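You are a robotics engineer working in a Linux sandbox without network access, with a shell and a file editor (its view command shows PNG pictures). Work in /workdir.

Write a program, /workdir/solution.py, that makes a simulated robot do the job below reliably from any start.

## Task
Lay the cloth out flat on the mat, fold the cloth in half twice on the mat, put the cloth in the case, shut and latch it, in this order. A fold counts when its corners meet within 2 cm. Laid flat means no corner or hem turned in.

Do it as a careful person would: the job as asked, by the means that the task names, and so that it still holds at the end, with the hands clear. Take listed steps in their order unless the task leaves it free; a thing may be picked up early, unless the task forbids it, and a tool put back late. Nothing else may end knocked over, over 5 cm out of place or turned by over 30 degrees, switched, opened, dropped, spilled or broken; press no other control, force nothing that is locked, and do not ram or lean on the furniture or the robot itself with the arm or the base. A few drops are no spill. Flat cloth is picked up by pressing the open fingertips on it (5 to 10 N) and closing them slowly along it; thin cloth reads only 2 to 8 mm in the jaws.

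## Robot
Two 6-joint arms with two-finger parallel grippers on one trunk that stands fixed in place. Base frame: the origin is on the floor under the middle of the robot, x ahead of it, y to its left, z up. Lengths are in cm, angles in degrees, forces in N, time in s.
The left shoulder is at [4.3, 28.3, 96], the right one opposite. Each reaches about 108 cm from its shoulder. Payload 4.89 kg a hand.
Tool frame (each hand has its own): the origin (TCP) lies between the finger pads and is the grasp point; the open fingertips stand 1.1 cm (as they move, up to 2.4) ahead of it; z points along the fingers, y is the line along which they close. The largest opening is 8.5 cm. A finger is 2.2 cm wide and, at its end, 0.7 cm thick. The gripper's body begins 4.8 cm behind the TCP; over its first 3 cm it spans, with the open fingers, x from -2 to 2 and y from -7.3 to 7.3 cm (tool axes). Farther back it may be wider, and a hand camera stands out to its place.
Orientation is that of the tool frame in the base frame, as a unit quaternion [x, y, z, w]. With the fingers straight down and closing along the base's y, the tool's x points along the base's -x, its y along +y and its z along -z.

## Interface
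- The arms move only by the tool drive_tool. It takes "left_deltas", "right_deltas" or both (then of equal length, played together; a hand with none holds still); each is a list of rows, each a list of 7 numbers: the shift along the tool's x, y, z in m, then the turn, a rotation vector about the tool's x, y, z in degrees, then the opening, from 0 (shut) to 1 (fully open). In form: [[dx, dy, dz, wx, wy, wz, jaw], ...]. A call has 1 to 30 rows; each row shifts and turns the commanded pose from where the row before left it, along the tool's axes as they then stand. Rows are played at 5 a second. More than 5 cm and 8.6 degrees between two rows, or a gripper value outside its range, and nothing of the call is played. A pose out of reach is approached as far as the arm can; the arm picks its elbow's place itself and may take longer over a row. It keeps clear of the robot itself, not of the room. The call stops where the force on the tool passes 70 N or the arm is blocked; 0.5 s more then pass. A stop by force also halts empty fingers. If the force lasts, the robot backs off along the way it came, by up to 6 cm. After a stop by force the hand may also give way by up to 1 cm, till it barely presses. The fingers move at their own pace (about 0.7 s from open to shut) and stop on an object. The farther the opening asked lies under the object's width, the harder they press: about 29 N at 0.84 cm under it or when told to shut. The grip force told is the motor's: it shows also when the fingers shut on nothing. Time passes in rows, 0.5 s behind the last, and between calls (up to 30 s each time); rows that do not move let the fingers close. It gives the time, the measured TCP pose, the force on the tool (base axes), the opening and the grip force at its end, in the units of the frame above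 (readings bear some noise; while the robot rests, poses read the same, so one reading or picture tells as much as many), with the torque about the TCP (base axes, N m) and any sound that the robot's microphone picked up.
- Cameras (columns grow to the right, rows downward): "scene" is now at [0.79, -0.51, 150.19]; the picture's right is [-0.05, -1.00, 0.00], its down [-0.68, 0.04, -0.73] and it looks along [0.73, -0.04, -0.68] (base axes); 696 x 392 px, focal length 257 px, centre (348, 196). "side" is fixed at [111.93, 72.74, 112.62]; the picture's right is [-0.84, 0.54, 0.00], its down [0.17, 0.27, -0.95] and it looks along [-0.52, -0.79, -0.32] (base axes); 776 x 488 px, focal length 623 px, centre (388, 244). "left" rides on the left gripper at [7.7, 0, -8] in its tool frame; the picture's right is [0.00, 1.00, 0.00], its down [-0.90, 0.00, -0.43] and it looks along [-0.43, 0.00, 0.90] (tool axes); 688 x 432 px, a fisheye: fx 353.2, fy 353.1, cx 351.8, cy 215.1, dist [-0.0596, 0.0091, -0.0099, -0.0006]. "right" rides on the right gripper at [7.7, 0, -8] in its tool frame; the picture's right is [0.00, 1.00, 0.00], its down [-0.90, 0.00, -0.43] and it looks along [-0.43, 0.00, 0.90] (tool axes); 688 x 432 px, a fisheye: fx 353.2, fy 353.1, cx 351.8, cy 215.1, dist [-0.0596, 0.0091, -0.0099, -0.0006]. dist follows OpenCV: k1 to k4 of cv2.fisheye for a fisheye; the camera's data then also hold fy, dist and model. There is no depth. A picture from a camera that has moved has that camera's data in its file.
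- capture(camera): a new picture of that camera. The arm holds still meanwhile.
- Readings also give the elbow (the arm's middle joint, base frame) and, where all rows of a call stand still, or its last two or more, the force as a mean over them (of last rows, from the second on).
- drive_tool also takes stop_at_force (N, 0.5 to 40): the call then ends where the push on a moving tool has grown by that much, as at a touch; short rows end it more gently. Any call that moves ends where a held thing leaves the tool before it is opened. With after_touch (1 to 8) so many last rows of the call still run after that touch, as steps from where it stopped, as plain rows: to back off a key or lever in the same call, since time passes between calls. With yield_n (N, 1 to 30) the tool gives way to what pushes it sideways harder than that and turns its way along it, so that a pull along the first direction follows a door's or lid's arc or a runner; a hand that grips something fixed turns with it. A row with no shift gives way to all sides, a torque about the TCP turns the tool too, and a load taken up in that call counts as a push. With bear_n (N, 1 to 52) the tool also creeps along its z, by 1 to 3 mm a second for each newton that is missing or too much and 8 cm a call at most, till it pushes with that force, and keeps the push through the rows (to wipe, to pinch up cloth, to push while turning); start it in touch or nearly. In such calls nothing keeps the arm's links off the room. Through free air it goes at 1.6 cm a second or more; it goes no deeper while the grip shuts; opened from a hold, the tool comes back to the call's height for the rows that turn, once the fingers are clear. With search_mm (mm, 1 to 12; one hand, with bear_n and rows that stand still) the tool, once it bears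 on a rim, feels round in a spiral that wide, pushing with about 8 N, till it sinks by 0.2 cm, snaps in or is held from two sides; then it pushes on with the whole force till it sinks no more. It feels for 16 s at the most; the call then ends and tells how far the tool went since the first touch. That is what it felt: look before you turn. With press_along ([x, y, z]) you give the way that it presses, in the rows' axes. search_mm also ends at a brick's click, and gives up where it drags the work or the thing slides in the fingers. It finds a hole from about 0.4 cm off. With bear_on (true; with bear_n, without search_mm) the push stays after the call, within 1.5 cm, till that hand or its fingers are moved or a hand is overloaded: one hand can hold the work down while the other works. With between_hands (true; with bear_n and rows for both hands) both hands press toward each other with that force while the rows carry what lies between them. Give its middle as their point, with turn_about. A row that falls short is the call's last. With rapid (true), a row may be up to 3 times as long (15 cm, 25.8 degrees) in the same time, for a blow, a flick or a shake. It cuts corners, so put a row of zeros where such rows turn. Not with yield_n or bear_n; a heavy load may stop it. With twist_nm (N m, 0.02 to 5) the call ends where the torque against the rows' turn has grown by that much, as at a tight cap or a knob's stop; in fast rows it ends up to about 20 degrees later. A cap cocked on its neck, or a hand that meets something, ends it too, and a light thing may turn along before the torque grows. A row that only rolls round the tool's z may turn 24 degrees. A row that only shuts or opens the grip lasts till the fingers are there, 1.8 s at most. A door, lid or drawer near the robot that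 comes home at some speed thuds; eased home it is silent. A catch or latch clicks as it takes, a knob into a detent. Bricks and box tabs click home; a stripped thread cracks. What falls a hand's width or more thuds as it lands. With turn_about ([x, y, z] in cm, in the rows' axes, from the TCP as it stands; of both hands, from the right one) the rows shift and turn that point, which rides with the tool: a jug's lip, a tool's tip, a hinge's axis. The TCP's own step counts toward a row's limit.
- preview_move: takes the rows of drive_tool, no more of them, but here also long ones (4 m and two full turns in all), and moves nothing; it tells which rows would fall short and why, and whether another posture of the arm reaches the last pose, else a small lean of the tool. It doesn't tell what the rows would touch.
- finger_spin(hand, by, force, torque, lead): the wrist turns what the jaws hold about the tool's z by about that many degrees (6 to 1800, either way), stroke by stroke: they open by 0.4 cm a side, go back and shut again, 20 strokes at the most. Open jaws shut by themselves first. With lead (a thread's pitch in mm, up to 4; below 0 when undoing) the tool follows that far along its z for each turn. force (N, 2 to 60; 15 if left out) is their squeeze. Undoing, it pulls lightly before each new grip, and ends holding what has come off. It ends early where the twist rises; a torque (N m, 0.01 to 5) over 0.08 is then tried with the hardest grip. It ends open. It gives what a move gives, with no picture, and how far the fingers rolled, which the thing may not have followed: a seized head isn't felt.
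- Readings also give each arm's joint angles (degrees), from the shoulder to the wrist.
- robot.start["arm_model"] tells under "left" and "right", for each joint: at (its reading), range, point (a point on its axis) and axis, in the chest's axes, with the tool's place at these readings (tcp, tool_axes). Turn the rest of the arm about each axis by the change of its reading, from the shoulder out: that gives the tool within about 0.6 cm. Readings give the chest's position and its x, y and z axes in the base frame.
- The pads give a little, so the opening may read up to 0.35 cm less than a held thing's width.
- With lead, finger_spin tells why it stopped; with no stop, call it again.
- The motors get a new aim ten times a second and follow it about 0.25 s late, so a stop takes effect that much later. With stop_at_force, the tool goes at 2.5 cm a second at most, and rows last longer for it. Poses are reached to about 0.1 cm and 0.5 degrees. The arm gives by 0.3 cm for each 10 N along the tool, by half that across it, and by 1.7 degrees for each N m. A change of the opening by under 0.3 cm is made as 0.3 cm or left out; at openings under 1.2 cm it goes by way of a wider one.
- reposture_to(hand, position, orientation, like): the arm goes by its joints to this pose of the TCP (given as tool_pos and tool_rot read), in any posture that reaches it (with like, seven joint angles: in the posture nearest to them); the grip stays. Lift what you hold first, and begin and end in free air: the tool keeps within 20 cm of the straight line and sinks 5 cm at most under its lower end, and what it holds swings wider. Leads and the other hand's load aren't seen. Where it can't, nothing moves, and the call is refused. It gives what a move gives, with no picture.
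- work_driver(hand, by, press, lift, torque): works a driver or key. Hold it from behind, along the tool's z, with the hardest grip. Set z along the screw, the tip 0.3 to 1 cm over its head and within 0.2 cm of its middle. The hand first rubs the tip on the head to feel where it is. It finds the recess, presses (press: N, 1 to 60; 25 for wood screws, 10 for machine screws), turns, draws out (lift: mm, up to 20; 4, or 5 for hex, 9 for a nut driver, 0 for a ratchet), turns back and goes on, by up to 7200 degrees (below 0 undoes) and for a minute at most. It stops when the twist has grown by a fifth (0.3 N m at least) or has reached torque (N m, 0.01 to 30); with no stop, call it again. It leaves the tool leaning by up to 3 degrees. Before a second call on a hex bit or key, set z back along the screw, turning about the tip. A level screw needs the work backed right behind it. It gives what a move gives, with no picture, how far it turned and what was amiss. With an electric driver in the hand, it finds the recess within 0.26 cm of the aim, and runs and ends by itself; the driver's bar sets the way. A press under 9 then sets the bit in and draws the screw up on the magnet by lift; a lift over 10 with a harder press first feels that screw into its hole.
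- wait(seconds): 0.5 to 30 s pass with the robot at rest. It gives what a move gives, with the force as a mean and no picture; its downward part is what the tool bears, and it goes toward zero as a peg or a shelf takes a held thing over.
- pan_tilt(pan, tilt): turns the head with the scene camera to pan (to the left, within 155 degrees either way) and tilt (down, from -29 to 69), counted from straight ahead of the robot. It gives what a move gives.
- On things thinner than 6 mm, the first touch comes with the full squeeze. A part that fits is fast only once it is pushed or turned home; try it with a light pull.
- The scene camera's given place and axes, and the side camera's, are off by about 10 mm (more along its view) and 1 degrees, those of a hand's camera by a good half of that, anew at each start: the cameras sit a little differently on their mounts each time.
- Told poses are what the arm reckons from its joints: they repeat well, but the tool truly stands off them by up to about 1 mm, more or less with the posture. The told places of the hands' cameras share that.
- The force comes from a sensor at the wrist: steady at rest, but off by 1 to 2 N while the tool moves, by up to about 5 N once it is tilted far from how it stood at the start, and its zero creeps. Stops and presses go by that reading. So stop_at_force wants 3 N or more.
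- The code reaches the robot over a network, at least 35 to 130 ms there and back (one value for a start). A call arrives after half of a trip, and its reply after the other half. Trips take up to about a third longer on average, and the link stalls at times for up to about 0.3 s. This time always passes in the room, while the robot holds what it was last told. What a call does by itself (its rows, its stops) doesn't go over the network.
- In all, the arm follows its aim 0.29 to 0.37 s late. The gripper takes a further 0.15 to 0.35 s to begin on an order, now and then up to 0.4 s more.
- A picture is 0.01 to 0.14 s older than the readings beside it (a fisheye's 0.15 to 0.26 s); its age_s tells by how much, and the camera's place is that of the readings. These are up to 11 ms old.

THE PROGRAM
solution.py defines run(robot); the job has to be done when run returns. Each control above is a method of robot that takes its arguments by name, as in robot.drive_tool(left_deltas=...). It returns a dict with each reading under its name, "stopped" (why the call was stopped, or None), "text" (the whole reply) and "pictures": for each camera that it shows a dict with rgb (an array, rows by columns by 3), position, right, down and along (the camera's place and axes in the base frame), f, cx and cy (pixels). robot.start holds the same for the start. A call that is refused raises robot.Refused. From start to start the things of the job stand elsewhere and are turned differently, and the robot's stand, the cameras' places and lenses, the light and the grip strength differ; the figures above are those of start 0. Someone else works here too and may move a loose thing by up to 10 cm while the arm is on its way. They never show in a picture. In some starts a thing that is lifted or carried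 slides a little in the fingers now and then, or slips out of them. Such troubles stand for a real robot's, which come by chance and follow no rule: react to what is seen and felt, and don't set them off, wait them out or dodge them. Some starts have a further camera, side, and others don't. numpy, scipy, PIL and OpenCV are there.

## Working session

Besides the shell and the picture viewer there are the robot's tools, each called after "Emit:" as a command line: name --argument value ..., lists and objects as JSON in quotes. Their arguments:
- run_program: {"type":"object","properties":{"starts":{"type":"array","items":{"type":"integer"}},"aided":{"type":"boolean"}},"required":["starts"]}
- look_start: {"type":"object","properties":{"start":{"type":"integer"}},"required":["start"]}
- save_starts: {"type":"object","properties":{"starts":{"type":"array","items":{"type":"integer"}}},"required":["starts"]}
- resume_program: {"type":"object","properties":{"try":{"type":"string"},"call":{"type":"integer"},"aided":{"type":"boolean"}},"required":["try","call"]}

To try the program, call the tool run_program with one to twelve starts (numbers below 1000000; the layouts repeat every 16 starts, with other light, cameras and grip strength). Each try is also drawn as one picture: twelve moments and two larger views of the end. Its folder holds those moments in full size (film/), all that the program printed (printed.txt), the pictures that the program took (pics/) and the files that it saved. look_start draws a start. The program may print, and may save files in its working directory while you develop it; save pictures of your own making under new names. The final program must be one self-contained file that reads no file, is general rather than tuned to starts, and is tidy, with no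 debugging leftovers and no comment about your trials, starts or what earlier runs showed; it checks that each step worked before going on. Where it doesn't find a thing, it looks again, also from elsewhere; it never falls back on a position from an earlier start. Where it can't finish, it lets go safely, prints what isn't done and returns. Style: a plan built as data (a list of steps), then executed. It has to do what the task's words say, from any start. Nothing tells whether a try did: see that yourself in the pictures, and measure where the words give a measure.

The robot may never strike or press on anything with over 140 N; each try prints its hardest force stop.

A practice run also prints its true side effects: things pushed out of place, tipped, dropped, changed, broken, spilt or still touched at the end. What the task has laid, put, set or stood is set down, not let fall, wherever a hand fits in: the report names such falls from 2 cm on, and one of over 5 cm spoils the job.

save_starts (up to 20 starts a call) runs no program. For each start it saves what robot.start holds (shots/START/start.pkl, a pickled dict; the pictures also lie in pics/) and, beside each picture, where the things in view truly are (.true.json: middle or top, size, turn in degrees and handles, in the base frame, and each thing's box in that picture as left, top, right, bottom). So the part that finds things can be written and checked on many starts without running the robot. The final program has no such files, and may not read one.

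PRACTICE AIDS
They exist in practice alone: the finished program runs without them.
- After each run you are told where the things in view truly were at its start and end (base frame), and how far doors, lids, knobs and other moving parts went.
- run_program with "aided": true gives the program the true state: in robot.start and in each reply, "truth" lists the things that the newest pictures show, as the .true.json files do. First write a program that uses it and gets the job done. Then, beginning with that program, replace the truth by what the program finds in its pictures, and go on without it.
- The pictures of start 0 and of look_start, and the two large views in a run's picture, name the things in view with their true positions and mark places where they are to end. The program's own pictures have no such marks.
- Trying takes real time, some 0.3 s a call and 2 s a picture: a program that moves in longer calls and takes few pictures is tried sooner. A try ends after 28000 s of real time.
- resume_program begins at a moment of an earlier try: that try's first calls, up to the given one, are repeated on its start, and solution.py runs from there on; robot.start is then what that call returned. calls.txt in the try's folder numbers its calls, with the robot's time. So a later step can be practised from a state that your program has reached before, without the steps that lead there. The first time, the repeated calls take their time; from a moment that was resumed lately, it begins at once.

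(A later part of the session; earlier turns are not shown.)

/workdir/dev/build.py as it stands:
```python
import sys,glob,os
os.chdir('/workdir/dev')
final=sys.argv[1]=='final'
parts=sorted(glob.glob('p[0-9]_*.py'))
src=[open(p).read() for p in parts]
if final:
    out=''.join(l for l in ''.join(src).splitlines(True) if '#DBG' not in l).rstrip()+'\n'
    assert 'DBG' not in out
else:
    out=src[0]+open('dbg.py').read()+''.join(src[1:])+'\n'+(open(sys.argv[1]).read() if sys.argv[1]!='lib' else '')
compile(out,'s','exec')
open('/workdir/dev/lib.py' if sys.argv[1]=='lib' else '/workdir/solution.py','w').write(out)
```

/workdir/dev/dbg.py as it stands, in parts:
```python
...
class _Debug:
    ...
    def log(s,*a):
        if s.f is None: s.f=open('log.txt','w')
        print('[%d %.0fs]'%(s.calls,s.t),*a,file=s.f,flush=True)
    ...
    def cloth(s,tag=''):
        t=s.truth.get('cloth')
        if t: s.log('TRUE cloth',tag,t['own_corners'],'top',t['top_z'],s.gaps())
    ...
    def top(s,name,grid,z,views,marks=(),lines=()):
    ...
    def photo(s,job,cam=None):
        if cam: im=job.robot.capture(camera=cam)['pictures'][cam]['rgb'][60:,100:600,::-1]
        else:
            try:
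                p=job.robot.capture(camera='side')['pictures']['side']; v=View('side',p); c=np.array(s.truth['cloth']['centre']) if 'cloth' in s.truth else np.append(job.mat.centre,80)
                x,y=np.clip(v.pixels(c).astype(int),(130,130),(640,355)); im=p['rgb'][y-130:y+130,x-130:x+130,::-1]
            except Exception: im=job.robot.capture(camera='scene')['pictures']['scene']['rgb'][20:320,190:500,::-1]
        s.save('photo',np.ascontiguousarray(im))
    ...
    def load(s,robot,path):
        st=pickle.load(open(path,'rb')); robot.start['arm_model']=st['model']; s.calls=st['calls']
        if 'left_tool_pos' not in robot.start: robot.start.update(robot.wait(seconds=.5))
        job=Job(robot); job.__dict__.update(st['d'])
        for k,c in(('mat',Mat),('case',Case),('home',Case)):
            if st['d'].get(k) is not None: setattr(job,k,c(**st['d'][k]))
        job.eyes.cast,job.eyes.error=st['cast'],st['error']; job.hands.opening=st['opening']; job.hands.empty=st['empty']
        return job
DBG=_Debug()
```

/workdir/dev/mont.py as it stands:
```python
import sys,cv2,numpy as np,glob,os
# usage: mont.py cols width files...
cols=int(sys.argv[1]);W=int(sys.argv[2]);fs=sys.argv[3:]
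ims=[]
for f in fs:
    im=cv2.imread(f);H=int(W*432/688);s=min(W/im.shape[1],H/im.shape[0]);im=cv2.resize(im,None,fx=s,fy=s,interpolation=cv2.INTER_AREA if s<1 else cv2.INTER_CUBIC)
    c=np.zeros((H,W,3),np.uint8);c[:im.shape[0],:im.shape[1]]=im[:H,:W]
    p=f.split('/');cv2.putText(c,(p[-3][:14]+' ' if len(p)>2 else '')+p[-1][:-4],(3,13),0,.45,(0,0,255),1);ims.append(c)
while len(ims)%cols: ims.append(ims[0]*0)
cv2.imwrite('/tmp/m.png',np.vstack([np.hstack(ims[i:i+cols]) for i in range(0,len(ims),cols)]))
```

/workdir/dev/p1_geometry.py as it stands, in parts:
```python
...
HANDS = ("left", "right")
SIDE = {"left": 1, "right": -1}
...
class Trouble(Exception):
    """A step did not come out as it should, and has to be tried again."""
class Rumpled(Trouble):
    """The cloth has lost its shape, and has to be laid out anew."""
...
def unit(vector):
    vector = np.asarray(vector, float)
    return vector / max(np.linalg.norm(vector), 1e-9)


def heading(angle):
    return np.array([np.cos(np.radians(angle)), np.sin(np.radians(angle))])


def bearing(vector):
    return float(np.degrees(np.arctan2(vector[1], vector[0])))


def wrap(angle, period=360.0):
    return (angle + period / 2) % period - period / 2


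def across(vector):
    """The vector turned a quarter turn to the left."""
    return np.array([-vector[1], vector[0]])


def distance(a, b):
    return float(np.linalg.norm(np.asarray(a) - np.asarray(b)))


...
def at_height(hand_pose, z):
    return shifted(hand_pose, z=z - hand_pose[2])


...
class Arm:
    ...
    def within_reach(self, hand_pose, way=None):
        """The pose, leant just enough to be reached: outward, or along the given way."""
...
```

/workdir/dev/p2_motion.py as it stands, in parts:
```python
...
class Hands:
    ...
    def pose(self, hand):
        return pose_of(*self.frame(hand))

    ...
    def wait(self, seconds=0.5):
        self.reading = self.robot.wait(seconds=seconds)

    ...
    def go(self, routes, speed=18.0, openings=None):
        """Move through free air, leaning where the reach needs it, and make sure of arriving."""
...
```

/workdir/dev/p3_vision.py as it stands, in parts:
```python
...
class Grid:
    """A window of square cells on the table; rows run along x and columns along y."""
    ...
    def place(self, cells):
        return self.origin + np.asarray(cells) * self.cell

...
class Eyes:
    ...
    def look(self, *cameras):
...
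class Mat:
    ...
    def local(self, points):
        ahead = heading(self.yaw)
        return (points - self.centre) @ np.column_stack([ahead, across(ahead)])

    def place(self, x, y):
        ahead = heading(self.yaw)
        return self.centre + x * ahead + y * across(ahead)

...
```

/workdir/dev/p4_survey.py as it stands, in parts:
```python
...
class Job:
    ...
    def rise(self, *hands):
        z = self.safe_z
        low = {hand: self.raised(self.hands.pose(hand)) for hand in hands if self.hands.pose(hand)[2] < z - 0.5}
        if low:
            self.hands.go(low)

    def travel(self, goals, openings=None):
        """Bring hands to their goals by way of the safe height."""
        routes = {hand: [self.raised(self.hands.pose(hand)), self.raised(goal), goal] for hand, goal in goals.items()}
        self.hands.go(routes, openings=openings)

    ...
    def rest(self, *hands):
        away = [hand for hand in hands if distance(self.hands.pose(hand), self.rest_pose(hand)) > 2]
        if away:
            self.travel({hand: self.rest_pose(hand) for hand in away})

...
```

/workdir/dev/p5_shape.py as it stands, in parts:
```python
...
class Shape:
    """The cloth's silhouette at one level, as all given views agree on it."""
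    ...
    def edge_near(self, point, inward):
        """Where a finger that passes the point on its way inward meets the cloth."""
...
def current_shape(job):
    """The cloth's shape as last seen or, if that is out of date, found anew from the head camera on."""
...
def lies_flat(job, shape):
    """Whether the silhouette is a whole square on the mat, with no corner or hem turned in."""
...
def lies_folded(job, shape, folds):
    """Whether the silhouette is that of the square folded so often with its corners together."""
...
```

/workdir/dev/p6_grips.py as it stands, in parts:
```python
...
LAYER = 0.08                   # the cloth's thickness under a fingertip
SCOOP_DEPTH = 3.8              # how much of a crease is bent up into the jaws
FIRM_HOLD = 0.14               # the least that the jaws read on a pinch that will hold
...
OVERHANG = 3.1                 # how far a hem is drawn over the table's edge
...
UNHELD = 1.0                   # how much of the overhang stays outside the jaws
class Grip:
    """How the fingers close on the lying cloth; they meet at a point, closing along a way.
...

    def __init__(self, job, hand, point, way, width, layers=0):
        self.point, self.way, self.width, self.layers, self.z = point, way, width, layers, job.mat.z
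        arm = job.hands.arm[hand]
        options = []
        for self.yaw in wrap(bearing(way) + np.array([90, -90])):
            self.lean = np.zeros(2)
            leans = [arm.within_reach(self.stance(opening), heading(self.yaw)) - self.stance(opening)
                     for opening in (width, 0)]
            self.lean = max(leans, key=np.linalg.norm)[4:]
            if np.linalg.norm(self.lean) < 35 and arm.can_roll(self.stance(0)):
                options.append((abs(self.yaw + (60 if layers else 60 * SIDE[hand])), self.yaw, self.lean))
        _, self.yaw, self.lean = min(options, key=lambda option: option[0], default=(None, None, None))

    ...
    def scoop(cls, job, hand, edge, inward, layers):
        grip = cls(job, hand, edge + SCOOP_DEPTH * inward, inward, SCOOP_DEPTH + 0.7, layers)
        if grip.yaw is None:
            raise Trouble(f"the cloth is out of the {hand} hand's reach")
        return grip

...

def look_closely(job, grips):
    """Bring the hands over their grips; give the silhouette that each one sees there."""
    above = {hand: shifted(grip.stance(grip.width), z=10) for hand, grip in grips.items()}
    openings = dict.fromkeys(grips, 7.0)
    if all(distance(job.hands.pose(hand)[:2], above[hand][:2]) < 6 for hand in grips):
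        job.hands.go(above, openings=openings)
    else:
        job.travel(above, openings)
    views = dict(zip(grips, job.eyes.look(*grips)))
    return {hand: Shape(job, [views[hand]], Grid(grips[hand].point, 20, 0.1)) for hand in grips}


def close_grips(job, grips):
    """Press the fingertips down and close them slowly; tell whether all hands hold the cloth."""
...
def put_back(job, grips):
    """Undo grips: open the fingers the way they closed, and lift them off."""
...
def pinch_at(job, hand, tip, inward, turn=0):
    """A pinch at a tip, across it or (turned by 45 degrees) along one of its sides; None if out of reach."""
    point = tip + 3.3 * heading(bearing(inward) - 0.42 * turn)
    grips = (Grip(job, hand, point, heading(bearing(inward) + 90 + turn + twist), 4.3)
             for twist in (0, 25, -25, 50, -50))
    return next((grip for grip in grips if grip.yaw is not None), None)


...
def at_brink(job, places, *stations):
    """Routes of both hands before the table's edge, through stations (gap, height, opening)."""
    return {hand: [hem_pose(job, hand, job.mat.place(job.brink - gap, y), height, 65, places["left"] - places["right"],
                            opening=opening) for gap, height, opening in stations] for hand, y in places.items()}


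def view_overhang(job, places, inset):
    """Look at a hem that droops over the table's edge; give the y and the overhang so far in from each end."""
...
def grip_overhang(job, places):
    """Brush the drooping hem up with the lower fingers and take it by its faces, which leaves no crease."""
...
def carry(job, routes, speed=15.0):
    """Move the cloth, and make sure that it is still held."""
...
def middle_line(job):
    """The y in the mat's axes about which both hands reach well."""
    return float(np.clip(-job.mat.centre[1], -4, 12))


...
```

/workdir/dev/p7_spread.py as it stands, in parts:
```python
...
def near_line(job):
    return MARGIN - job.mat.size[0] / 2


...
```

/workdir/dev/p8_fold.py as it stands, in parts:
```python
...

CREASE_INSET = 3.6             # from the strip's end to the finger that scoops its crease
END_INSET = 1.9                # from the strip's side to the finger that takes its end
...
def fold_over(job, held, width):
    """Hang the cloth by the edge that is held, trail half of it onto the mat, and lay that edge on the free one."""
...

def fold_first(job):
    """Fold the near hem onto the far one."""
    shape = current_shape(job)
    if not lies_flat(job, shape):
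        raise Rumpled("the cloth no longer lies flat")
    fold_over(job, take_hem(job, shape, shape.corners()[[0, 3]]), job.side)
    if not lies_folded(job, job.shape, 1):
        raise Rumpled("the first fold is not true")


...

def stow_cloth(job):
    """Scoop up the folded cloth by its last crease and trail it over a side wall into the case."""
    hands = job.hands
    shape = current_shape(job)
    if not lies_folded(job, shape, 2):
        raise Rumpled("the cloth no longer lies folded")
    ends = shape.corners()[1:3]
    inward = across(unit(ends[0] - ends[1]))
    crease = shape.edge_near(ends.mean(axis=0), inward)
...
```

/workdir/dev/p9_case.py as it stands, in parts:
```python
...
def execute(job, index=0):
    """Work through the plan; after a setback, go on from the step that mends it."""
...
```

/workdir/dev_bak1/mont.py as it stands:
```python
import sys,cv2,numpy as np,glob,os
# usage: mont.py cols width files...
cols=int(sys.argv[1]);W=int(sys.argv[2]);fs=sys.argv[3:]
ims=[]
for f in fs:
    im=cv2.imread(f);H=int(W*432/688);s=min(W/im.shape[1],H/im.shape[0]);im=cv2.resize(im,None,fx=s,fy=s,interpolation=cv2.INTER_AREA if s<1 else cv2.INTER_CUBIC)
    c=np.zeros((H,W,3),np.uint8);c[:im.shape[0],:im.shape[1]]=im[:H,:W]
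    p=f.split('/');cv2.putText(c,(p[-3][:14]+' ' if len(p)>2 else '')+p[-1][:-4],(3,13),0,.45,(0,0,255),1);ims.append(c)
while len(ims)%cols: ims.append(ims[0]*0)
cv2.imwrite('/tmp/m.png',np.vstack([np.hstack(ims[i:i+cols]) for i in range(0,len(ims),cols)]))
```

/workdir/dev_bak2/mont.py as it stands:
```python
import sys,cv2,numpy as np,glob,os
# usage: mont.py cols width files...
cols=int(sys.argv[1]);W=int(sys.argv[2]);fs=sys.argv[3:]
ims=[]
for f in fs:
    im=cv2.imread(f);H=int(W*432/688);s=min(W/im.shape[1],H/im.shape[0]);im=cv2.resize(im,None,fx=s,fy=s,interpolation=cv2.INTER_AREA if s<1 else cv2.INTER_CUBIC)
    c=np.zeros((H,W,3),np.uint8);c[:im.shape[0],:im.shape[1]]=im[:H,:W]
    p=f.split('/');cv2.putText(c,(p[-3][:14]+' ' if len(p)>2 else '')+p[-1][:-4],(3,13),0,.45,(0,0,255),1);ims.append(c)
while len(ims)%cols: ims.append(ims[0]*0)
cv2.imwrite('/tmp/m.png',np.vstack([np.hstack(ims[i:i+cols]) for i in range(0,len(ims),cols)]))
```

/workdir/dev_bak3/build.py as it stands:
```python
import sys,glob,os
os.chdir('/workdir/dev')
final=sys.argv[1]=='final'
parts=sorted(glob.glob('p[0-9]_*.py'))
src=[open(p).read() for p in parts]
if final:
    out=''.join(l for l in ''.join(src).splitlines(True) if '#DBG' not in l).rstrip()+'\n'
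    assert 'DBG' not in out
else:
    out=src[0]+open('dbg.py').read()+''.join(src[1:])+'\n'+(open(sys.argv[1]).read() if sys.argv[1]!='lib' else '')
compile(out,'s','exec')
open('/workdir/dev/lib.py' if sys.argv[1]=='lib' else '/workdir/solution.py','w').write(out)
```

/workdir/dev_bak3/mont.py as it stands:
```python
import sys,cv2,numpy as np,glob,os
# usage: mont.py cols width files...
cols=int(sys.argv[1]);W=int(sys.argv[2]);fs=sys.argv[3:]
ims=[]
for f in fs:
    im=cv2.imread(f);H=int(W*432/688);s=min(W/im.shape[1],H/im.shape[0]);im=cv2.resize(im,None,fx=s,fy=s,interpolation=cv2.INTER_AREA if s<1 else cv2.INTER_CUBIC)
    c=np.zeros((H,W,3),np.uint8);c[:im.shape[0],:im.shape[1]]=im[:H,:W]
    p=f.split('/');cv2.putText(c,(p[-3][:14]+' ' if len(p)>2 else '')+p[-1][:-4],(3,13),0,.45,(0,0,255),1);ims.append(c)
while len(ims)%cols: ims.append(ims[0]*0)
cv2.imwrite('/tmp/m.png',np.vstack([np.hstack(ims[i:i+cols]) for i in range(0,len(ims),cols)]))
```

```bash
cd /workdir; grep -v "  view\|saved\|drive\|landed" runs/080_start53/log.txt | cut -c1-230; python3 dev/mont.py 5 360 runs/080_start53/d0*.jpg
```

```text
[191 0s] STEP fold the cloth again
[199 370s] TRUE cloth look [[73.4, -15.1, 74.3], [73.1, -14.7, 74.3], [71.9, 12.5, 74.3], [71.4, 12.1, 74.3]] top 75.5 d01,12,23,30,02,13=[ 0.5 27.2  0.6 27.3 27.6 26.9] open 0.53
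[199 370s] area 386
[199 370s] folded? 1 [ 0.02  0.34 -0.06  0.18] gaps [0.54 0.11 0.26 0.56] out 0.2
[203 376s]   edge left [85.3  9.7] [-0.15 -0.28]
[203 376s]   edge right [ 86.6 -10.9] [ 0.01 -0.13]
[207 387s] GRIP [('left', 2, 4.5, array([81.4,  9.2]), 0.2, True), ('right', 2, 4.5, array([ 82.8, -11.3]), 1.12, True)]
[207 387s] TRUE cloth scooped [[73.1, -15.0, 74.3], [73.1, -14.7, 74.4], [71.7, 12.5, 74.3], [70.9, 11.8, 74.3]] top 77.0 d01,12,23,30,02,13=[ 0.3 27.2  1.1 26.9 27.5 26.6] open 0.43
[209 394s] TRUE cloth turned [[87.3, -9.7, 74.9], [87.2, -10.5, 77.4], [59.7, -10.0, 77.8], [60.3, -9.5, 75.7]] top 89.6 d01,12,23,30,02,13=[ 2.6 27.5  2.2 27.  27.8 27. ] open 0.10
[211 397s] TRUE cloth down [[87.3, -8.9, 74.3], [87.3, -6.6, 74.5], [60.9, -6.4, 72.4], [63.1, -1.7, 73.9]] top 77.2 d01,12,23,30,02,13=[ 2.3 26.5  5.4 25.3 26.6 24.7] open 0.45
[213 401s] TRUE cloth released [[87.2, -8.9, 74.3], [87.3, -6.6, 74.5], [61.1, -6.5, 72.2], [63.1, -1.6, 73.9]] top 75.9 d01,12,23,30,02,13=[ 2.3 26.3  5.6 25.2 26.3 24.7] open 0.50
[221 416s] TRUE cloth at brink [[87.2, -8.9, 74.3], [87.3, -6.6, 74.5], [61.1, -6.5, 72.2], [63.1, -1.6, 73.9]] top 75.9 d01,12,23,30,02,13=[ 2.3 26.3  5.6 25.2 26.3 24.7] open 0.50
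[221 416s] places [ 5.03 -4.92] [ 2.54 -5.01] [2.42 2.71] brink [63.13 -0.17]
[222 419s] TRUE cloth under [[87.2, -8.9, 74.3], [87.2, -6.6, 74.5], [62.1, -7.0, 72.8], [63.6, -1.5, 74.2]] top 76.9 d01,12,23,30,02,13=[ 2.3 25.2  5.9 24.7 25.2 24.1] open 0.50
[222 419s] force [-0.8 -0.8  0.2] [-3.3 -2.   2.6]
[224 422s] TRUE cloth brushed [[87.2, -8.9, 74.3], [87.3, -6.6, 74.5], [61.2, -6.5, 74.5], [63.5, -1.4, 74.1]] top 76.2 d01,12,23,30,02,13=[ 2.3 26.1  5.6 24.9 26.1 24.4] open 0.51
[226 425s] FACE [0.2, 0.16] [array([63.02,  2.44, 76.52]), array([63.18, -5.21, 76.6 ])]
[226 425s] TRUE cloth face [[86.9, -9.0, 74.4], [86.5, -6.9, 74.6], [60.9, -6.4, 77.6], [63.6, -0.4, 74.3]] top 77.9 d01,12,23,30,02,13=[ 2.1 25.8  7.4 24.8 26.3 23.8] open 0.48
[229 431s] TRUE cloth hanging [[67.5, -3.6, 75.3], [67.1, -4.9, 77.1], [67.3, -5.2, 104.6], [64.7, 4.5, 97.0]] top 104.6 d01,12,23,30,02,13=[ 2.3 27.5 12.6 23.3 29.3 22.1] open 0.07
[229 431s] hand z 102.14885529012902
[234 438s] TRUE cloth half laid [[71.3, -2.1, 74.3], [73.5, -4.9, 74.3], [83.3, -5.1, 86.1], [81.9, 2.2, 76.9]] top 86.1 d01,12,23,30,02,13=[ 3.6 15.3 11.8 11.7 17.1 11.3] open 0.30
[234 438s] ends [72.73  8.47 73.73 -4.93] [array([83.67,  3.75, 83.78]), array([83.64, -3.88, 83.61])]
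[235 443s] TRUE cloth over [[71.2, -2.2, 74.3], [73.5, -4.9, 74.3], [73.3, -3.4, 77.2], [80.4, 4.8, 74.6]] top 78.0 d01,12,23,30,02,13=[ 3.5  3.3 11.2 11.6  3.8 11.9] open 0.24
[235 443s] hands [array([74.23,  5.73, 75.66]), array([75.12, -2.  , 75.61])]
[238 447s] TRUE cloth laid [[70.3, -2.9, 74.3], [73.5, -4.9, 74.3], [70.5, -3.3, 74.3], [79.1, 5.0, 74.4]] top 77.1 d01,12,23,30,02,13=[ 3.8  3.4 12.  11.8  0.4 11.4] open 0.26
[238 447s] held [1.42 1.71] [2.44 3.38]
[242 452s] TRUE cloth look [[70.3, -2.9, 74.3], [73.5, -4.9, 74.3], [70.5, -3.3, 74.3], [79.1, 5.0, 74.4]] top 77.1 d01,12,23,30,02,13=[ 3.8  3.4 12.  11.8  0.4 11.4] open 0.26
[242 452s] area 198
[242 452s] folded? 2 [ 0.78  0.39  0.38 -0.58] gaps [1.19 0.27 0.43 0.94] out 0.74
[242 452s] STEP put the cloth in the case
[242 452s] folded? 2 [ 0.78  0.39  0.38 -0.58] gaps [1.19 0.27 0.43 0.94] out 0.74
[249 463s] case Case(centre=array([ 81.42, -45.24]), yaw=np.float64(90.08001184180222), z=np.float64(74.05008499821506), lid=112.0) 0.88 TRUE {'name': 'case', 'top': [81.2, -44.9, 74.4], 'size': [18.0, 18.0], 'yaw': -180.0, 'centr
[252 470s]   edge right [85.1  1.8] [-0.29 -0.01]
[256 480s] GRIP [('right', 4, 4.5, array([81. ,  1.7]), 0.2, True)]
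[256 480s] TRUE cloth scooped [[69.0, -2.9, 74.3], [73.4, -5.1, 74.3], [69.7, -4.2, 74.3], [77.2, 4.6, 75.4]] top 77.8 d01,12,23,30,02,13=[ 4.9  3.8 11.6 11.2  1.5 10.5] open 0.24
[258 483s] TRUE cloth hanging [[71.1, 0.3, 74.5], [78.8, -4.7, 77.3], [75.9, -4.4, 77.0], [75.4, 5.9, 78.9]] top 90.3 d01,12,23,30,02,13=[ 9.6  2.9 10.5  8.3  7.2 11.2] open 0.12
[262 488s] in place? 0.95 203
[264 494s] TRUE cloth set down [[70.9, -34.8, 75.4], [73.8, -50.5, 74.5], [74.2, -51.8, 74.5], [65.8, -39.6, 78.2]] top 82.0 d01,12,23,30,02,13=[16.   1.4 15.3  7.5 17.3 14. ] open 0.29
[270 501s] TRUE cloth stowed [[71.7, -34.6, 75.5], [74.2, -50.5, 74.5], [74.6, -51.8, 74.5], [66.7, -39.7, 77.3]] top 81.8 d01,12,23,30,02,13=[16.1  1.4 14.7  7.4 17.5 13.4] open 0.30
[270 501s] in case 219.5775 [21.1  10.07 19.91 11.66] 5.69537702427094
[270 501s] TROUBLE the cloth does not lie in the case
```

View /tmp/m.png

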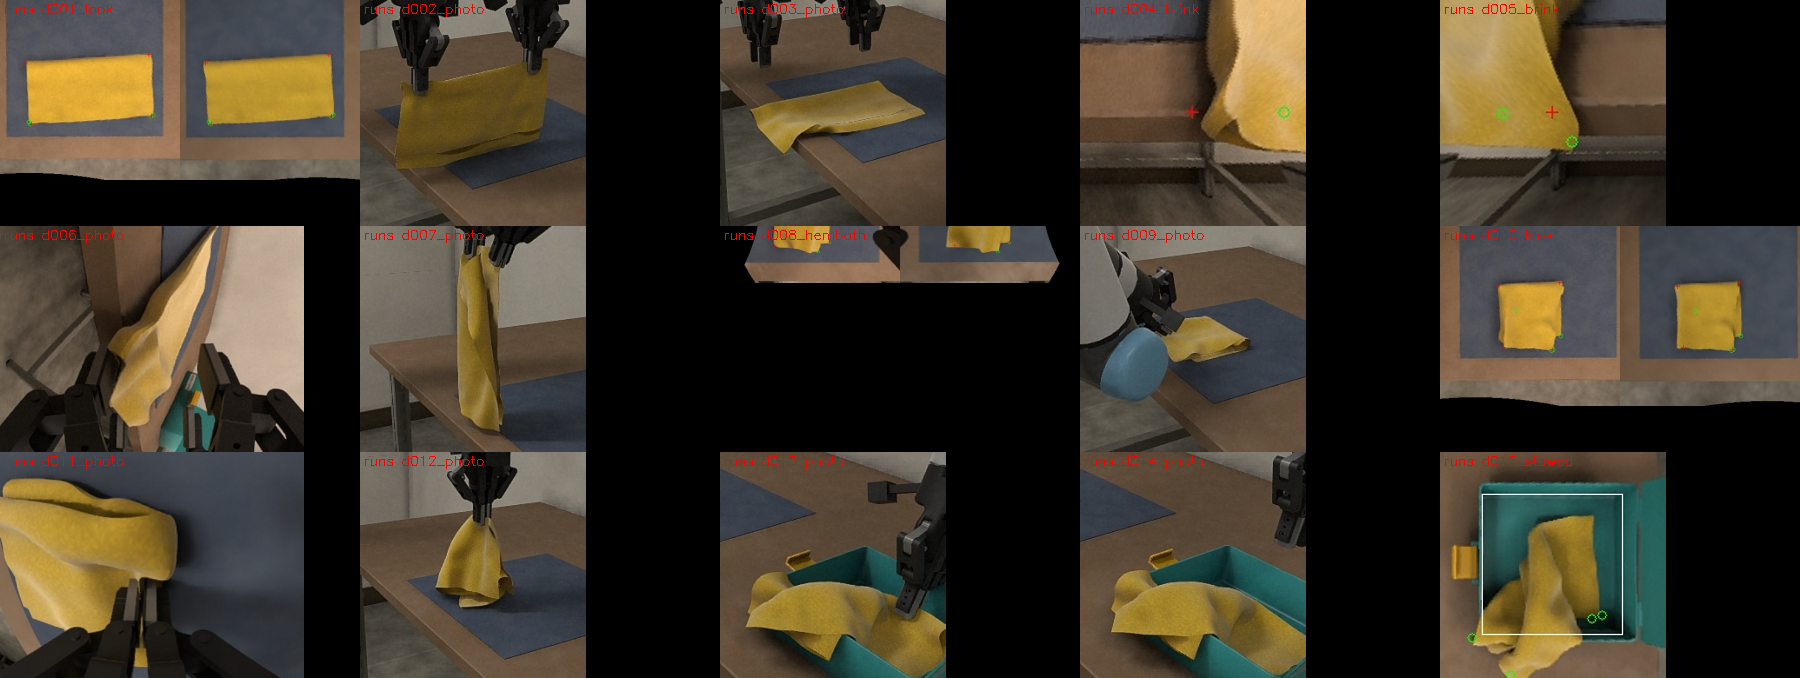

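```bash
cd /workdir; grep -B3 -A1 "GRIP" runs/080_start53/log.txt | cut -c1-260; echo; for d in runs/075_*; do echo $d; grep -B3 -A1 "GRIP \[('right', 4" $d/log.txt | grep -v drive | cut -c1-220; grep "TRUE cloth stowed" $d/log.txt | cut -c1-200; done
```

```text
[205 382s]   landed [(np.float64(0.0), [-0.04, 0.19, -0.01]), (np.float64(0.03), [-0.1, 0.23, 0.01])]
[206 386s]   drive {'bear_n': 20, 'bear_on': True} l [ 81.9   9.1  74.2 -86.4  -3.2  -0.6] w0.64 F[11.2 -2.1 18.2] | r [ 83.4 -11.2  74.3 -86.4  -3.   -0.3] w1.16 F[12.   3.3 18.8]  
[207 387s]   drive  l [ 81.3   9.1  74.4 -86.4  -4.   -0.5] w0.20 F[ 0.9  0.3 -0.1] | r [ 82.7 -11.3  74.5 -86.4  -4.3  -0.4] w1.12 F[0.1 0.5 0. ]  
[207 387s] GRIP [('left', 2, 4.5, array([81.4,  9.2]), 0.2, True), ('right', 2, 4.5, array([ 82.8, -11.3]), 1.12, True)]
[207 387s] TRUE cloth scooped [[73.1, -15.0, 74.3], [73.1, -14.7, 74.4], [71.7, 12.5, 74.3], [70.9, 11.8, 74.3]] top 77.0 d01,12,23,30,02,13=[ 0.3 27.2  1.1 26.9 27.5 26.6] open 0.43
--
[254 475s]   landed [(np.float64(-0.01), [-0.13, 0.13, 0.04])]
[255 478s]   drive {'bear_n': 20, 'bear_on': True} l [ 49.8  46.9 109.2  -0.1  -0.2   0. ] w8.52 F[-0.5 -0.2 -0.6] | r [ 81.4   1.8  74.3 -88.5  -7.4  -0.2] w0.76 F[10.1  1.  18.6]  
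[256 480s]   drive  l [ 49.8  46.9 109.2  -0.1  -0.2   0. ] w8.52 F[-0.3 -0.2 -0.6] | r [ 80.9   1.8  74.5 -88.5  -8.4  -0.1] w0.20 F[ 0.1 -0.3  0.5]  
[256 480s] GRIP [('right', 4, 4.5, array([81. ,  1.7]), 0.2, True)]
[256 480s] TRUE cloth scooped [[69.0, -2.9, 74.3], [73.4, -5.1, 74.3], [69.7, -4.2, 74.3], [77.2, 4.6, 75.4]] top 77.8 d01,12,23,30,02,13=[ 4.9  3.8 11.6 11.2  1.5 10.5] open 0.24

runs/075_start32
[379 746s]   landed [(np.float64(0.02), [0.17, 0.02, 0.06])]
[381 750s] GRIP [('right', 4, 4.5, array([74.9, -2.9]), 0.95, True)]
[381 750s] TRUE cloth scooped [[72.9, -13.2, 75.9], [71.2, -12.3, 74.4], [69.2, -13.4, 74.7], [69.7, -12.4, 75.9]] top 78.1 d01,12,23,30,02,13=[2.4 2.3 1.6 3.3 3.9 2.1] open 0.22
[395 771s] TRUE cloth stowed [[72.6, -39.6, 76.0], [70.8, -37.4, 74.6], [70.7, -36.0, 74.9], [74.0, -37.0, 76.4]] top 77.9 d01,12,23,30,02,13=[3.2 1.4 3.8 3.  4.2 3.7] open 0.27
runs/075_start33
runs/075_start34
runs/075_start36
runs/075_start37
runs/075_start39
runs/075_start40
runs/075_start42
runs/075_start43
runs/075_start44
runs/075_start45
runs/075_start47
```

```bash
cd /workdir; python3 dev/mont.py 3 600 runs/080_start53/d002_photo.jpg runs/080_start53/d003_photo.jpg runs/080_start53/d011_photo.jpg; ls runs | sed 's/_.*//' | uniq -c | tail -50 | tr '\n' ' '
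```

```text
      1 031       1 032       1 033       1 034       1 035       1 036       1 037       1 038       1 039       1 040       1 041       1 042       1 043       1 044       1 045       1 046       1 047       1 048       1 049       1 050       1 051       1 052       1 053       1 054       1 055       1 056       1 057       1 058       1 059       1 060       1 061       1 062       1 063       1 064       1 065       1 066       1 067       1 068       1 069       1 070       1 071       1 072       1 073       1 074      12 075       1 076      12 077       4 078      12 079       1 080 
```

View /tmp/m.png

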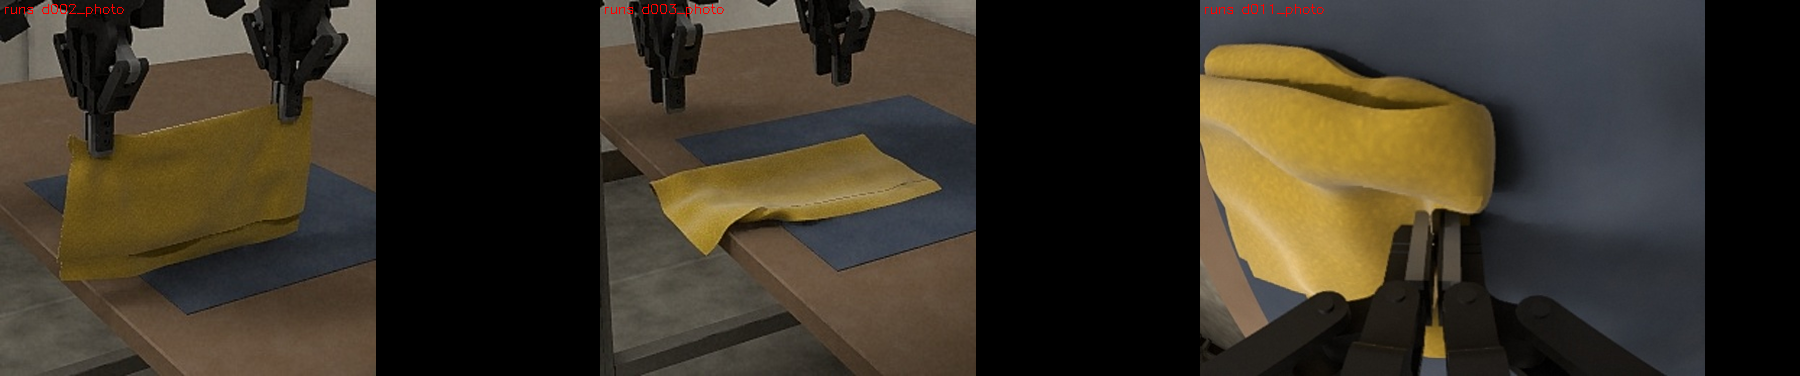

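```bash
cd /workdir; for f in runs/0[3-7]*/log.txt; do grep -H -A1 "GRIP \[('[a-z]*', [2348]," $f | cut -c1-250; done | sed 's/runs\///; s/log.txt//' | grep -v "^--" | tail -70
```

```text
050_start9/:[524 920s] GRIP [('right', 2, 3.9000000000000004, array([72.5,  8.9]), 0.16, True)]
050_start9/-[525 920s]   drive  l [ 51.9  35.9 109.1  -0.   -0.2  -0.1] w8.53 F[-0.2  0.3 -0.2] | r [ 72.6   8.8  75.    5.2   1.2 -12.7] w0.16 F[-1.8  0.2  5.7]  
053_start9/:[524 921s] GRIP [('right', 2, np.float64(4.3), array([72.5,  8.5]), 0.2, True)]
053_start9/-[524 921s] TRUE cloth scooped [[68.3, -15.7, 74.3], [67.0, -14.9, 74.6], [67.4, 10.4, 77.2], [66.6, 8.3, 75.0]] top 77.2 d01,12,23,30,02,13=[ 1.6 25.4  3.1 24.1 26.3 23.2] open 0.46
059_start9/:[527 923s] GRIP [('right', 2, 5.0, array([72.6,  7.8]), 0.8, True)]
059_start9/-[527 923s] TRUE cloth scooped [[68.3, -15.7, 74.3], [67.1, -15.2, 74.6], [67.5, 9.7, 77.6], [67.6, 9.6, 77.1]] top 77.6 d01,12,23,30,02,13=[ 1.3 25.1  0.5 25.5 25.6 24.9] open 0.45
060_start9/:[524 919s] GRIP [('right', 2, 5.0, array([72.6,  7.8]), 0.24, True)]
060_start9/-[524 919s] TRUE cloth scooped [[68.3, -15.7, 74.3], [67.1, -15.0, 74.6], [68.0, 5.9, 79.4], [69.2, 10.4, 75.0]] top 79.4 d01,12,23,30,02,13=[ 1.4 21.5  6.4 26.1 22.2 25.5] open 0.45
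061_start9/:[522 918s] GRIP [('right', 2, 3.9, array([76.7,  6.3]), 0.16, True)]
061_start9/-[523 920s]   drive  l [ 72.8  11.8  76.5   4.8   3.9 -44.8] w5.00 F[-0.1  0.3 -0.4] | r [75.9  6.2 78.6 95.1 -2.3 24.7] w0.16 F[ 2.6 -1.6 -0.8]  
062_start9/:[524 922s] GRIP [('right', 2, 3.8, array([75.8,  7.9]), 0.16, True)]
062_start9/-[525 924s]   drive  l [ 70.1  13.3  76.6  15.2  28.6 -40. ] w5.00 F[-0.4 -0.1  0.7] | r [74.9  7.7 78.7 95.6 -2.5 25.1] w0.16 F[ 2.8 -1.6 -0.8]  
063_start9/:[524 921s] GRIP [('right', 2, 3.8, array([75.8,  7. ]), 0.2, True)]
063_start9/-[525 924s]   drive  l [ 70.3  11.8  76.5  10.4  17.6 -43. ] w5.00 F[-0.8  0.3  0.6] | r [75.   7.  78.7 95.6 -2.4 24.9] w0.20 F[ 3.2 -1.6 -0.4]  
064_start9/:[524 921s] GRIP [('right', 2, 3.8, array([75.9,  7.1]), 0.2, True)]
064_start9/-[525 923s]   drive  l [ 73.1  12.4  76.5  11.6  19.8 -42.5] w5.00 F[-1.  -0.2  0.7] | r [74.7  7.  80.1 95.7 -2.8 25. ] w0.20 F[ 3.2 -1.9 -0.5]  
065_start9/:[524 921s] GRIP [('right', 2, 3.8, array([75.9,  7. ]), 0.2, True)]
065_start9/-[525 923s]   drive  l [ 71.9  11.5  76.5 -18.6  19.6 -42.4] w7.00 F[-0.8  0.1  0.6] | r [75.   6.9 79.2 96.  -2.8 24.7] w0.20 F[ 3.  -1.5 -0.6]  
065_start9/:[570 995s] GRIP [('right', 4, 4.5, array([73.4,  1.7]), 0.24, True)]
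065_start9/-[570 995s] TRUE cloth scooped [[69.0, -9.1, 74.3], [68.4, -9.1, 74.3], [68.7, -11.1, 74.3], [68.7, -9.1, 74.5]] top 77.3 d01,12,23,30,02,13=[0.6 2.  2.  0.4 2.  0.4] open 0.24
066_start9/:[524 921s] GRIP [('right', 2, 3.8, array([75.8,  7. ]), 0.2, True)]
066_start9/-[525 924s]   drive  l [ 72.3  11.3  76.3 -14.6  28.2 -40. ] w7.00 F[-0.8  0.1  0.7] | r [75.   7.  79.2 95.6 -2.4 24.7] w0.20 F[ 2.9 -2.1 -0.5]  
067_start9/:[524 921s] GRIP [('right', 2, 3.8, array([75.8,  7.1]), 0.16, True)]
067_start9/-[525 923s]   drive  l [ 71.7  11.5  76.4 -16.1  26.4 -40.3] w7.00 F[-0.5  0.1  0.5] | r [75.   6.9 79.2 95.6 -2.8 24.6] w0.16 F[ 3.1 -1.6 -1. ]  
068_start9/:[524 920s] GRIP [('right', 2, 3.8, array([75.9,  7.1]), 0.2, True)]
068_start9/-[525 922s]   drive  l [ 71.9  11.4  76.4 -15.8  26.5 -40.9] w7.00 F[-0.5  0.   0.5] | r [75.   7.  79.2 95.6 -2.8 24.9] w0.20 F[ 2.3 -1.7 -0.8]  
069_start9/:[524 920s] GRIP [('right', 2, 3.8, array([75.9,  7.1]), 0.2, True)]
069_start9/-[525 922s]   drive  l [ 71.8  11.5  76.4 -17.4  24.1 -41.2] w7.00 F[-0.6 -0.5  0. ] | r [74.9  6.9 79.2 95.7 -2.6 24.8] w0.20 F[ 2.8 -1.9 -0.4]  
070_start9/:[524 922s] GRIP [('right', 2, 3.8, array([75.8,  7.2]), 0.2, True)]
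070_start9/-[525 924s]   drive  l [ 71.8  11.2  76.4 -14.9  28.5 -40. ] w7.00 F[-0.9  0.   0.8] | r [75.   7.1 79.2 95.6 -2.3 24.8] w0.20 F[ 2.7 -1.5 -0.5]  
071_start9/:[524 922s] GRIP [('right', 2, 3.8, array([75.8,  7.2]), 0.16, True)]
071_start9/-[525 924s]   drive  l [ 72.   11.2  76.4 -14.7  28.7 -39.8] w7.00 F[0.1 0.  0.3] | r [75.   7.1 79.2 95.7 -2.6 25. ] w0.16 F[ 2.8 -2.2 -0.4]  
072_start9/:[516 911s] GRIP [('right', 2, 3.8, array([77.2,  7. ]), 0.0, False)]
072_start9/-[517 912s]   drive  l [ 67.4  16.9  84.   17.3  32.8 -38.4] w7.00 F[0.1 0.2 0.4] | r [77.2  7.1 74.6 95.6 -4.  -0.2] w0.00 F[-0.5  0.7 -0.2]  
075_start32/:[338 678s] GRIP [('right', 2, 4.6000000000000005, array([78.2,  7.8]), 0.19, True)]
075_start32/-[338 678s] TRUE cloth scooped [[71.4, 13.8, 74.3], [70.3, -11.1, 74.4], [69.2, -13.4, 74.5], [68.1, 13.1, 74.3]] top 76.4 d01,12,23,30,02,13=[24.9  2.6 26.5  3.4 27.3 24.3] open 0.45
075_start32/:[381 750s] GRIP [('right', 4, 4.5, array([74.9, -2.9]), 0.95, True)]
075_start32/-[381 750s] TRUE cloth scooped [[72.9, -13.2, 75.9], [71.2, -12.3, 74.4], [69.2, -13.4, 74.7], [69.7, -12.4, 75.9]] top 78.1 d01,12,23,30,02,13=[2.4 2.3 1.6 3.3 3.9 2.1] open 0.22
079_start49/:[229 436s] GRIP [('right', 2, 4.5, array([77.6,  7.8]), 0.2, True)]
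079_start49/-[229 436s] TRUE cloth scooped [[67.8, -13.6, 74.8], [67.9, 13.4, 74.3], [68.1, 14.5, 74.3], [68.3, -12.4, 75.3]] top 76.7 d01,12,23,30,02,13=[27.   1.1 26.9  1.4 28.1 25.8] open 0.45
079_start53/:[199 380s] GRIP [('right', 2, 4.5, array([81.7,  7.6]), 0.24, True)]
079_start53/-[199 380s] TRUE cloth scooped [[73.9, -14.8, 74.3], [73.8, -14.1, 74.4], [72.4, 13.4, 74.3], [71.9, 12.3, 74.3]] top 76.9 d01,12,23,30,02,13=[ 0.7 27.5  1.2 27.2 28.2 26.5] open 0.47
079_start56/:[273 510s] GRIP [('left', 2, 4.5, array([ 77.7, -13. ]), 0.2, True)]
079_start56/-[273 510s] TRUE cloth scooped [[68.6, -19.1, 75.4], [68.1, 8.0, 74.4], [68.0, 9.1, 74.3], [68.3, -18.6, 74.4]] top 76.2 d01,12,23,30,02,13=[27.1  1.1 27.7  1.2 28.2 26.6] open 0.47
079_start58/:[260 540s] GRIP [('left', 2, 4.5, array([ 82.7, -14.1]), 0.3, True)]
079_start58/-[260 540s] TRUE cloth scooped [[73.9, -20.9, 74.3], [73.8, -20.4, 74.9], [72.0, 6.8, 74.9], [71.6, 6.7, 74.3]] top 77.1 d01,12,23,30,02,13=[ 0.8 27.3  0.7 27.7 27.8 27.2] open 0.44
079_start59/:[209 420s] GRIP [('left', 2, 4.5, array([ 76. , -18.9]), 0.23, True)]
079_start59/-[209 420s] TRUE cloth scooped [[66.0, -24.0, 74.3], [67.8, -24.3, 74.3], [67.7, 2.9, 74.4], [66.9, 3.3, 74.4]] top 76.5 d01,12,23,30,02,13=[ 1.8 27.2  0.9 27.3 27.  27.6] open 0.46
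079_start61/:[220 444s] GRIP [('right', 2, 4.5, array([75.3,  7.9]), 0.27, True)]
079_start61/-[220 444s] TRUE cloth scooped [[67.6, -13.0, 74.4], [66.9, -13.3, 74.3], [65.7, 13.0, 74.3], [67.1, 13.9, 74.4]] top 76.7 d01,12,23,30,02,13=[ 0.8 26.3  1.7 26.9 26.1 27.2] open 0.46
```

```bash
cd /workdir/dev; cp -r ../dev ../dev_bak4; cat > /tmp/ed3.py <<'E'
import re
s=open('p8_fold.py').read()
a=s.index('def fold_first'); b=s.index('def stow_cloth')
new='''def halves(job, view_shape, point, ahead, length):
    """How far the cloth reaches from a point toward the near and the far hem, each about so far away."""
    return np.array([way @ (view_shape.edge_near(point + length * way, -way) - point) for way in (-ahead, ahead)])


def pinch_middle(job, shape):
    """Pinch the flat cloth at both ends of its middle line, so that both halves are equally long."""
    corners = shape.corners()
    ends = {"left": corners[:2].mean(axis=0), "right": corners[2:].mean(axis=0)}
    along = unit(ends["left"] - ends["right"])
    ahead = -across(along)

    def grips_at(points):
        return {hand: Grip(job, hand, point, ahead, PINCH_WIDTH, facing=-90) for hand, point in points.items()}

    points = {hand: end - SIDE[hand] * CREASE_INSET * along for hand, end in ends.items()}
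    for hand, close in look_closely(job, grips_at(points), 36).items():
        outward = SIDE[hand] * along
        point = close.edge_near(ends[hand], -outward) - CREASE_INSET * outward
        near, far = halves(job, close, point, ahead, job.side / 2)
        DBG.log("  halves", hand, round(near, 2), round(far, 2), point - points[hand]); DBG.top("middle", close.grid, job.mat.z, close.views, [point])  #DBG
        points[hand] = point + (far - near) / 2 * ahead
    grips = grips_at(points)
    held = close_grips(job, grips)
    DBG.cloth("pinched")  #DBG
    for hand, view in zip(HANDS, job.eyes.look(*HANDS)):
        point = job.hands.pose(hand)[:2]
        close = Shape(job, [view], Grid(point, 36, 0.1))
        DBG.top("pinched", close.grid, job.mat.z, close.views, [point])  #DBG
        try: DBG.log("  halves after", hand, point, [halves(job, close, point + k * along, ahead, job.side / 2 - 2.3) for k in (0, 1.5)])  #DBG
        except Trouble as t: DBG.log(t)  #DBG
    if not held:
        put_back(job, grips)
        raise Trouble("the fingers did not get hold of the cloth")
    return grips


def fold_first(job):
    """Lift the cloth by its middle line and trail it onto the mat, end on; then draw that end over the table's edge."""
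    hands, mat = job.hands, job.mat
    shape = current_shape(job)
    if not lies_flat(job, shape):
        raise Rumpled("the cloth no longer lies flat")
    grips = pinch_middle(job, shape)
    points = [grip.point for grip in grips.values()]
    span, first, facing = distance(*points), mat.local(np.mean(points, axis=0)), bearing(points[0] - points[1])
    turn, drop = wrap(mat.yaw + 180 - facing), job.side / 2 - PINCH_HELD
    x, y = near_line(job) - 0.5 + job.side / 2, middle_line(job) + job.side / 4 - PINCH_HELD

    def route(*stations):
        return {hand: [hands.arm[hand].within_reach(
            pose(mat.place(*middle) + SIDE[hand] * span / 2 * heading(facing + share * turn), mat.z + height,
                 grip.yaw + share * turn), heading(grip.yaw + share * turn))
            for middle, height, share in stations] for hand, grip in grips.items()}

    hanging = np.array([x, y - 5 - drop - 2])
    carry(job, route((first, drop + 2.5, 0)), 8)
    DBG.cloth("lifted"); DBG.photo(job)  #DBG
    carry(job, route(*[(first + share * (hanging - first), drop + 2.5, share) for share in np.linspace(0, 1, 7)[1:]]), 10)
    DBG.cloth("turned"); DBG.photo(job)  #DBG
    carry(job, route((hanging + (0, 4), drop - 1.5, 1), ((x, y - 8), 3, 1), ((x, y - 5), 0.8, 1)), 7)
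    hands.wait(1.5)
    DBG.cloth("down"); DBG.photo(job)  #DBG
    x = job.brink - OVERHANG + job.side / 2
    carry(job, route(((x, y), 0.8, 1)), 6)
    DBG.cloth("drawn"); DBG.photo(job)  #DBG
    hands.go(route(((x, y + 1.2), 1.0, 1)), 3, dict.fromkeys(HANDS, 3.0))
    hands.go(route(((x, y + 4), 1.6, 1), ((x, y + 4.5), 8, 1)), 6)
    DBG.cloth("released"); DBG.photo(job)  #DBG
    job.rise(*HANDS)


def fold_second(job):
    """Fold the strip's near end onto the far one."""
    places = {hand: middle_line(job) + SIDE[hand] * (job.side / 4 - END_INSET) for hand in HANDS}
    job.rest("right")
    job.travel({hand: at_height(route[0], job.mat.z + 12) for hand, route in at_brink(job, places, (7, 2, 5)).items()})
    places, overhangs = view_overhang(job, places, END_INSET)
    grip_overhang(job, places)
    fold_over(job, {hand: overhang - UNHELD for hand, overhang in overhangs.items()}, job.side / 2)
    if not lies_folded(job, job.shape, 2):
        raise Rumpled("the second fold is not true")


'''
s=s[:a]+new+s[b:]
s=s.replace("CREASE_INSET = 3.6             # from the strip's end to the finger that scoops its crease","CREASE_INSET = 2.0             # from the cloth's side to the finger that pinches its middle line\nPINCH_HELD = 2.3               # how much of each half a pinch takes into the jaws")
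open('p8_fold.py','w').write(s)
s=open('p6_grips.py').read()
s=s.replace("def __init__(self, job, hand, point, way, width, layers=0):","def __init__(self, job, hand, point, way, width, layers=0, facing=None):")
s=s.replace("""        arm = job.hands.arm[hand]
        options = []""","""        arm = job.hands.arm[hand]
        facing = -60 * SIDE[hand] if facing is None else facing
        options = []""")
s=s.replace("abs(self.yaw + (60 if layers else 60 * SIDE[hand]))","abs(self.yaw - facing)")
s=s.replace("SCOOP_DEPTH + 0.7, layers)","SCOOP_DEPTH + 0.7, layers, -60)")
s=s.replace("def look_closely(job, grips):","def look_closely(job, grips, size=20):").replace("Grid(grips[hand].point, 20, 0.1)","Grid(grips[hand].point, size, 0.1)")
s=s.replace("turn + twist), 4.3)","turn + twist), PINCH_WIDTH)")
s=s.replace("SCOOP_DEPTH = 3.8 ","PINCH_WIDTH = 4.3              # the jaws' opening at the start of a pinch\nSCOOP_DEPTH = 3.8 ")
open('p6_grips.py','w').write(s)
E
python3 /tmp/ed3.py; cat > e48.py <<'E'
def run(robot):
    DBG.stop_at=6; DBG.most=1
    job=DBG.load(DBG.wrap(robot), '/workdir/runs/079_start53/state_4_158.pkl')
    execute(job,4)
E
python3 build.py e48.py
```

```text
(no output)
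```

Emit:
resume_program --try "079_start53" --call 158 --aided true

```text
start 53: the program ran to its end; ended at 361 s after 27 calls; force stops 0; side effects: none; picture: runs/081_start53/film.png
truly, at the start (base frame, cm): cloth middle [83.2, 34.0, 75.6], its own corners [[90.8, 39.0, 74.1], [88.7, 31.2, 74.1], [74.1, 25.0, 74.1], [86.0, 38.8, 79.0]], 30% lying open; mat top [86.0, 0.0, 74.2], turned -90.0 degrees; case top [76.9, -27.3, 74.5], turned 7.0 degrees; case lid middle [75.2, -14.4, 88.9], turned to 112.0 degrees (shut 0.0, open 112.0); case middle [77.0, -27.8, 77.0], turned 7.0 degrees; case latch middle [78.4, -38.6, 78.4], turned to 75.0 degrees (shut 0.0, open 75.0)
truly, at the end (base frame, cm): cloth middle [84.2, -11.6, 74.8], its own corners [[97.4, -14.3, 74.3], [96.9, -14.4, 74.3], [69.9, -9.3, 74.3], [71.0, -7.9, 74.3]], 34% lying open; mat top [86.0, 0.0, 74.2], turned -90.0 degrees; case top [81.2, -44.9, 74.4], turned -180.0 degrees; case latch middle [81.2, -33.6, 78.4], turned to 75.0 degrees (shut 0.0, open 75.0); case middle [81.2, -44.5, 76.9], turned -180.0 degrees
truly, parts that move: case lid turns from 0 (shut) to 112 (open) degrees: 112 at the start, 112 to 112 on the way, 112 at the end; case latch turns from 0 (shut) to 75 (open) degrees: 75 at the start, 75 to 75 on the way, 75 at the end
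Setback in 'fold the cloth once': a hand did not get through (fell short).
```

```bash
cd /workdir; grep -v "  view\|saved\|drive" runs/081_start53/log.txt | cut -c1-230; python3 dev/mont.py 5 360 runs/081_start53/d0*.jpg
```

```text
[158 0s] STEP fold the cloth once
[166 317s] TRUE cloth look [[98.0, -14.7, 74.3], [70.7, -13.5, 74.3], [71.4, 13.6, 74.3], [99.1, 12.5, 74.3]] top 74.9 d01,12,23,30,02,13=[27.3 27.1 27.7 27.2 38.8 38.5] open 1.00
[166 317s] area 764
[166 317s] flat? [27.46 27.4  27.73 27.46] [39.12 38.7 ] gaps [0.04 0.27 0.79 0.37] hem 0.64 over -2.0
[170 323s]   halves left 14.09 13.42 [-0. -0.]
[170 323s]   halves right 14.33 13.52 [0.   0.11]
[172 328s]   landed [(np.float64(0.16), [0.01, 0.23, -0.01]), (np.float64(0.2), [-0.06, 0.0, 0.02])]
[174 338s] GRIP [('left', 0, 4.3, array([85., 11.]), 0.2, True), ('right', 0, 4.3, array([ 84.4, -12.3]), 0.2, True)]
[174 338s] TRUE cloth pinched [[95.9, -14.5, 74.3], [72.3, -13.7, 74.3], [73.2, 14.0, 74.3], [96.9, 12.6, 74.3]] top 77.0 d01,12,23,30,02,13=[23.6 27.7 23.7 27.1 36.4 36. ] open 0.90
[177 338s]   halves after left [84.95 11.03] [array([11.89, 11.63]), array([11.82, 11.57])]
[177 338s]   halves after right [ 84.3  -12.25] [array([12.43, 11.98]), array([12.54, 12.14])]
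[178 342s] TRUE cloth lifted [[84.4, -14.6, 76.6], [84.2, -14.2, 76.2], [86.1, 13.2, 76.0], [86.2, 12.6, 76.2]] top 89.9 d01,12,23,30,02,13=[ 0.6 27.5  0.6 27.3 27.9 26.9] open 0.10
[180 346s] TROUBLE a hand did not get through (fell short)
```

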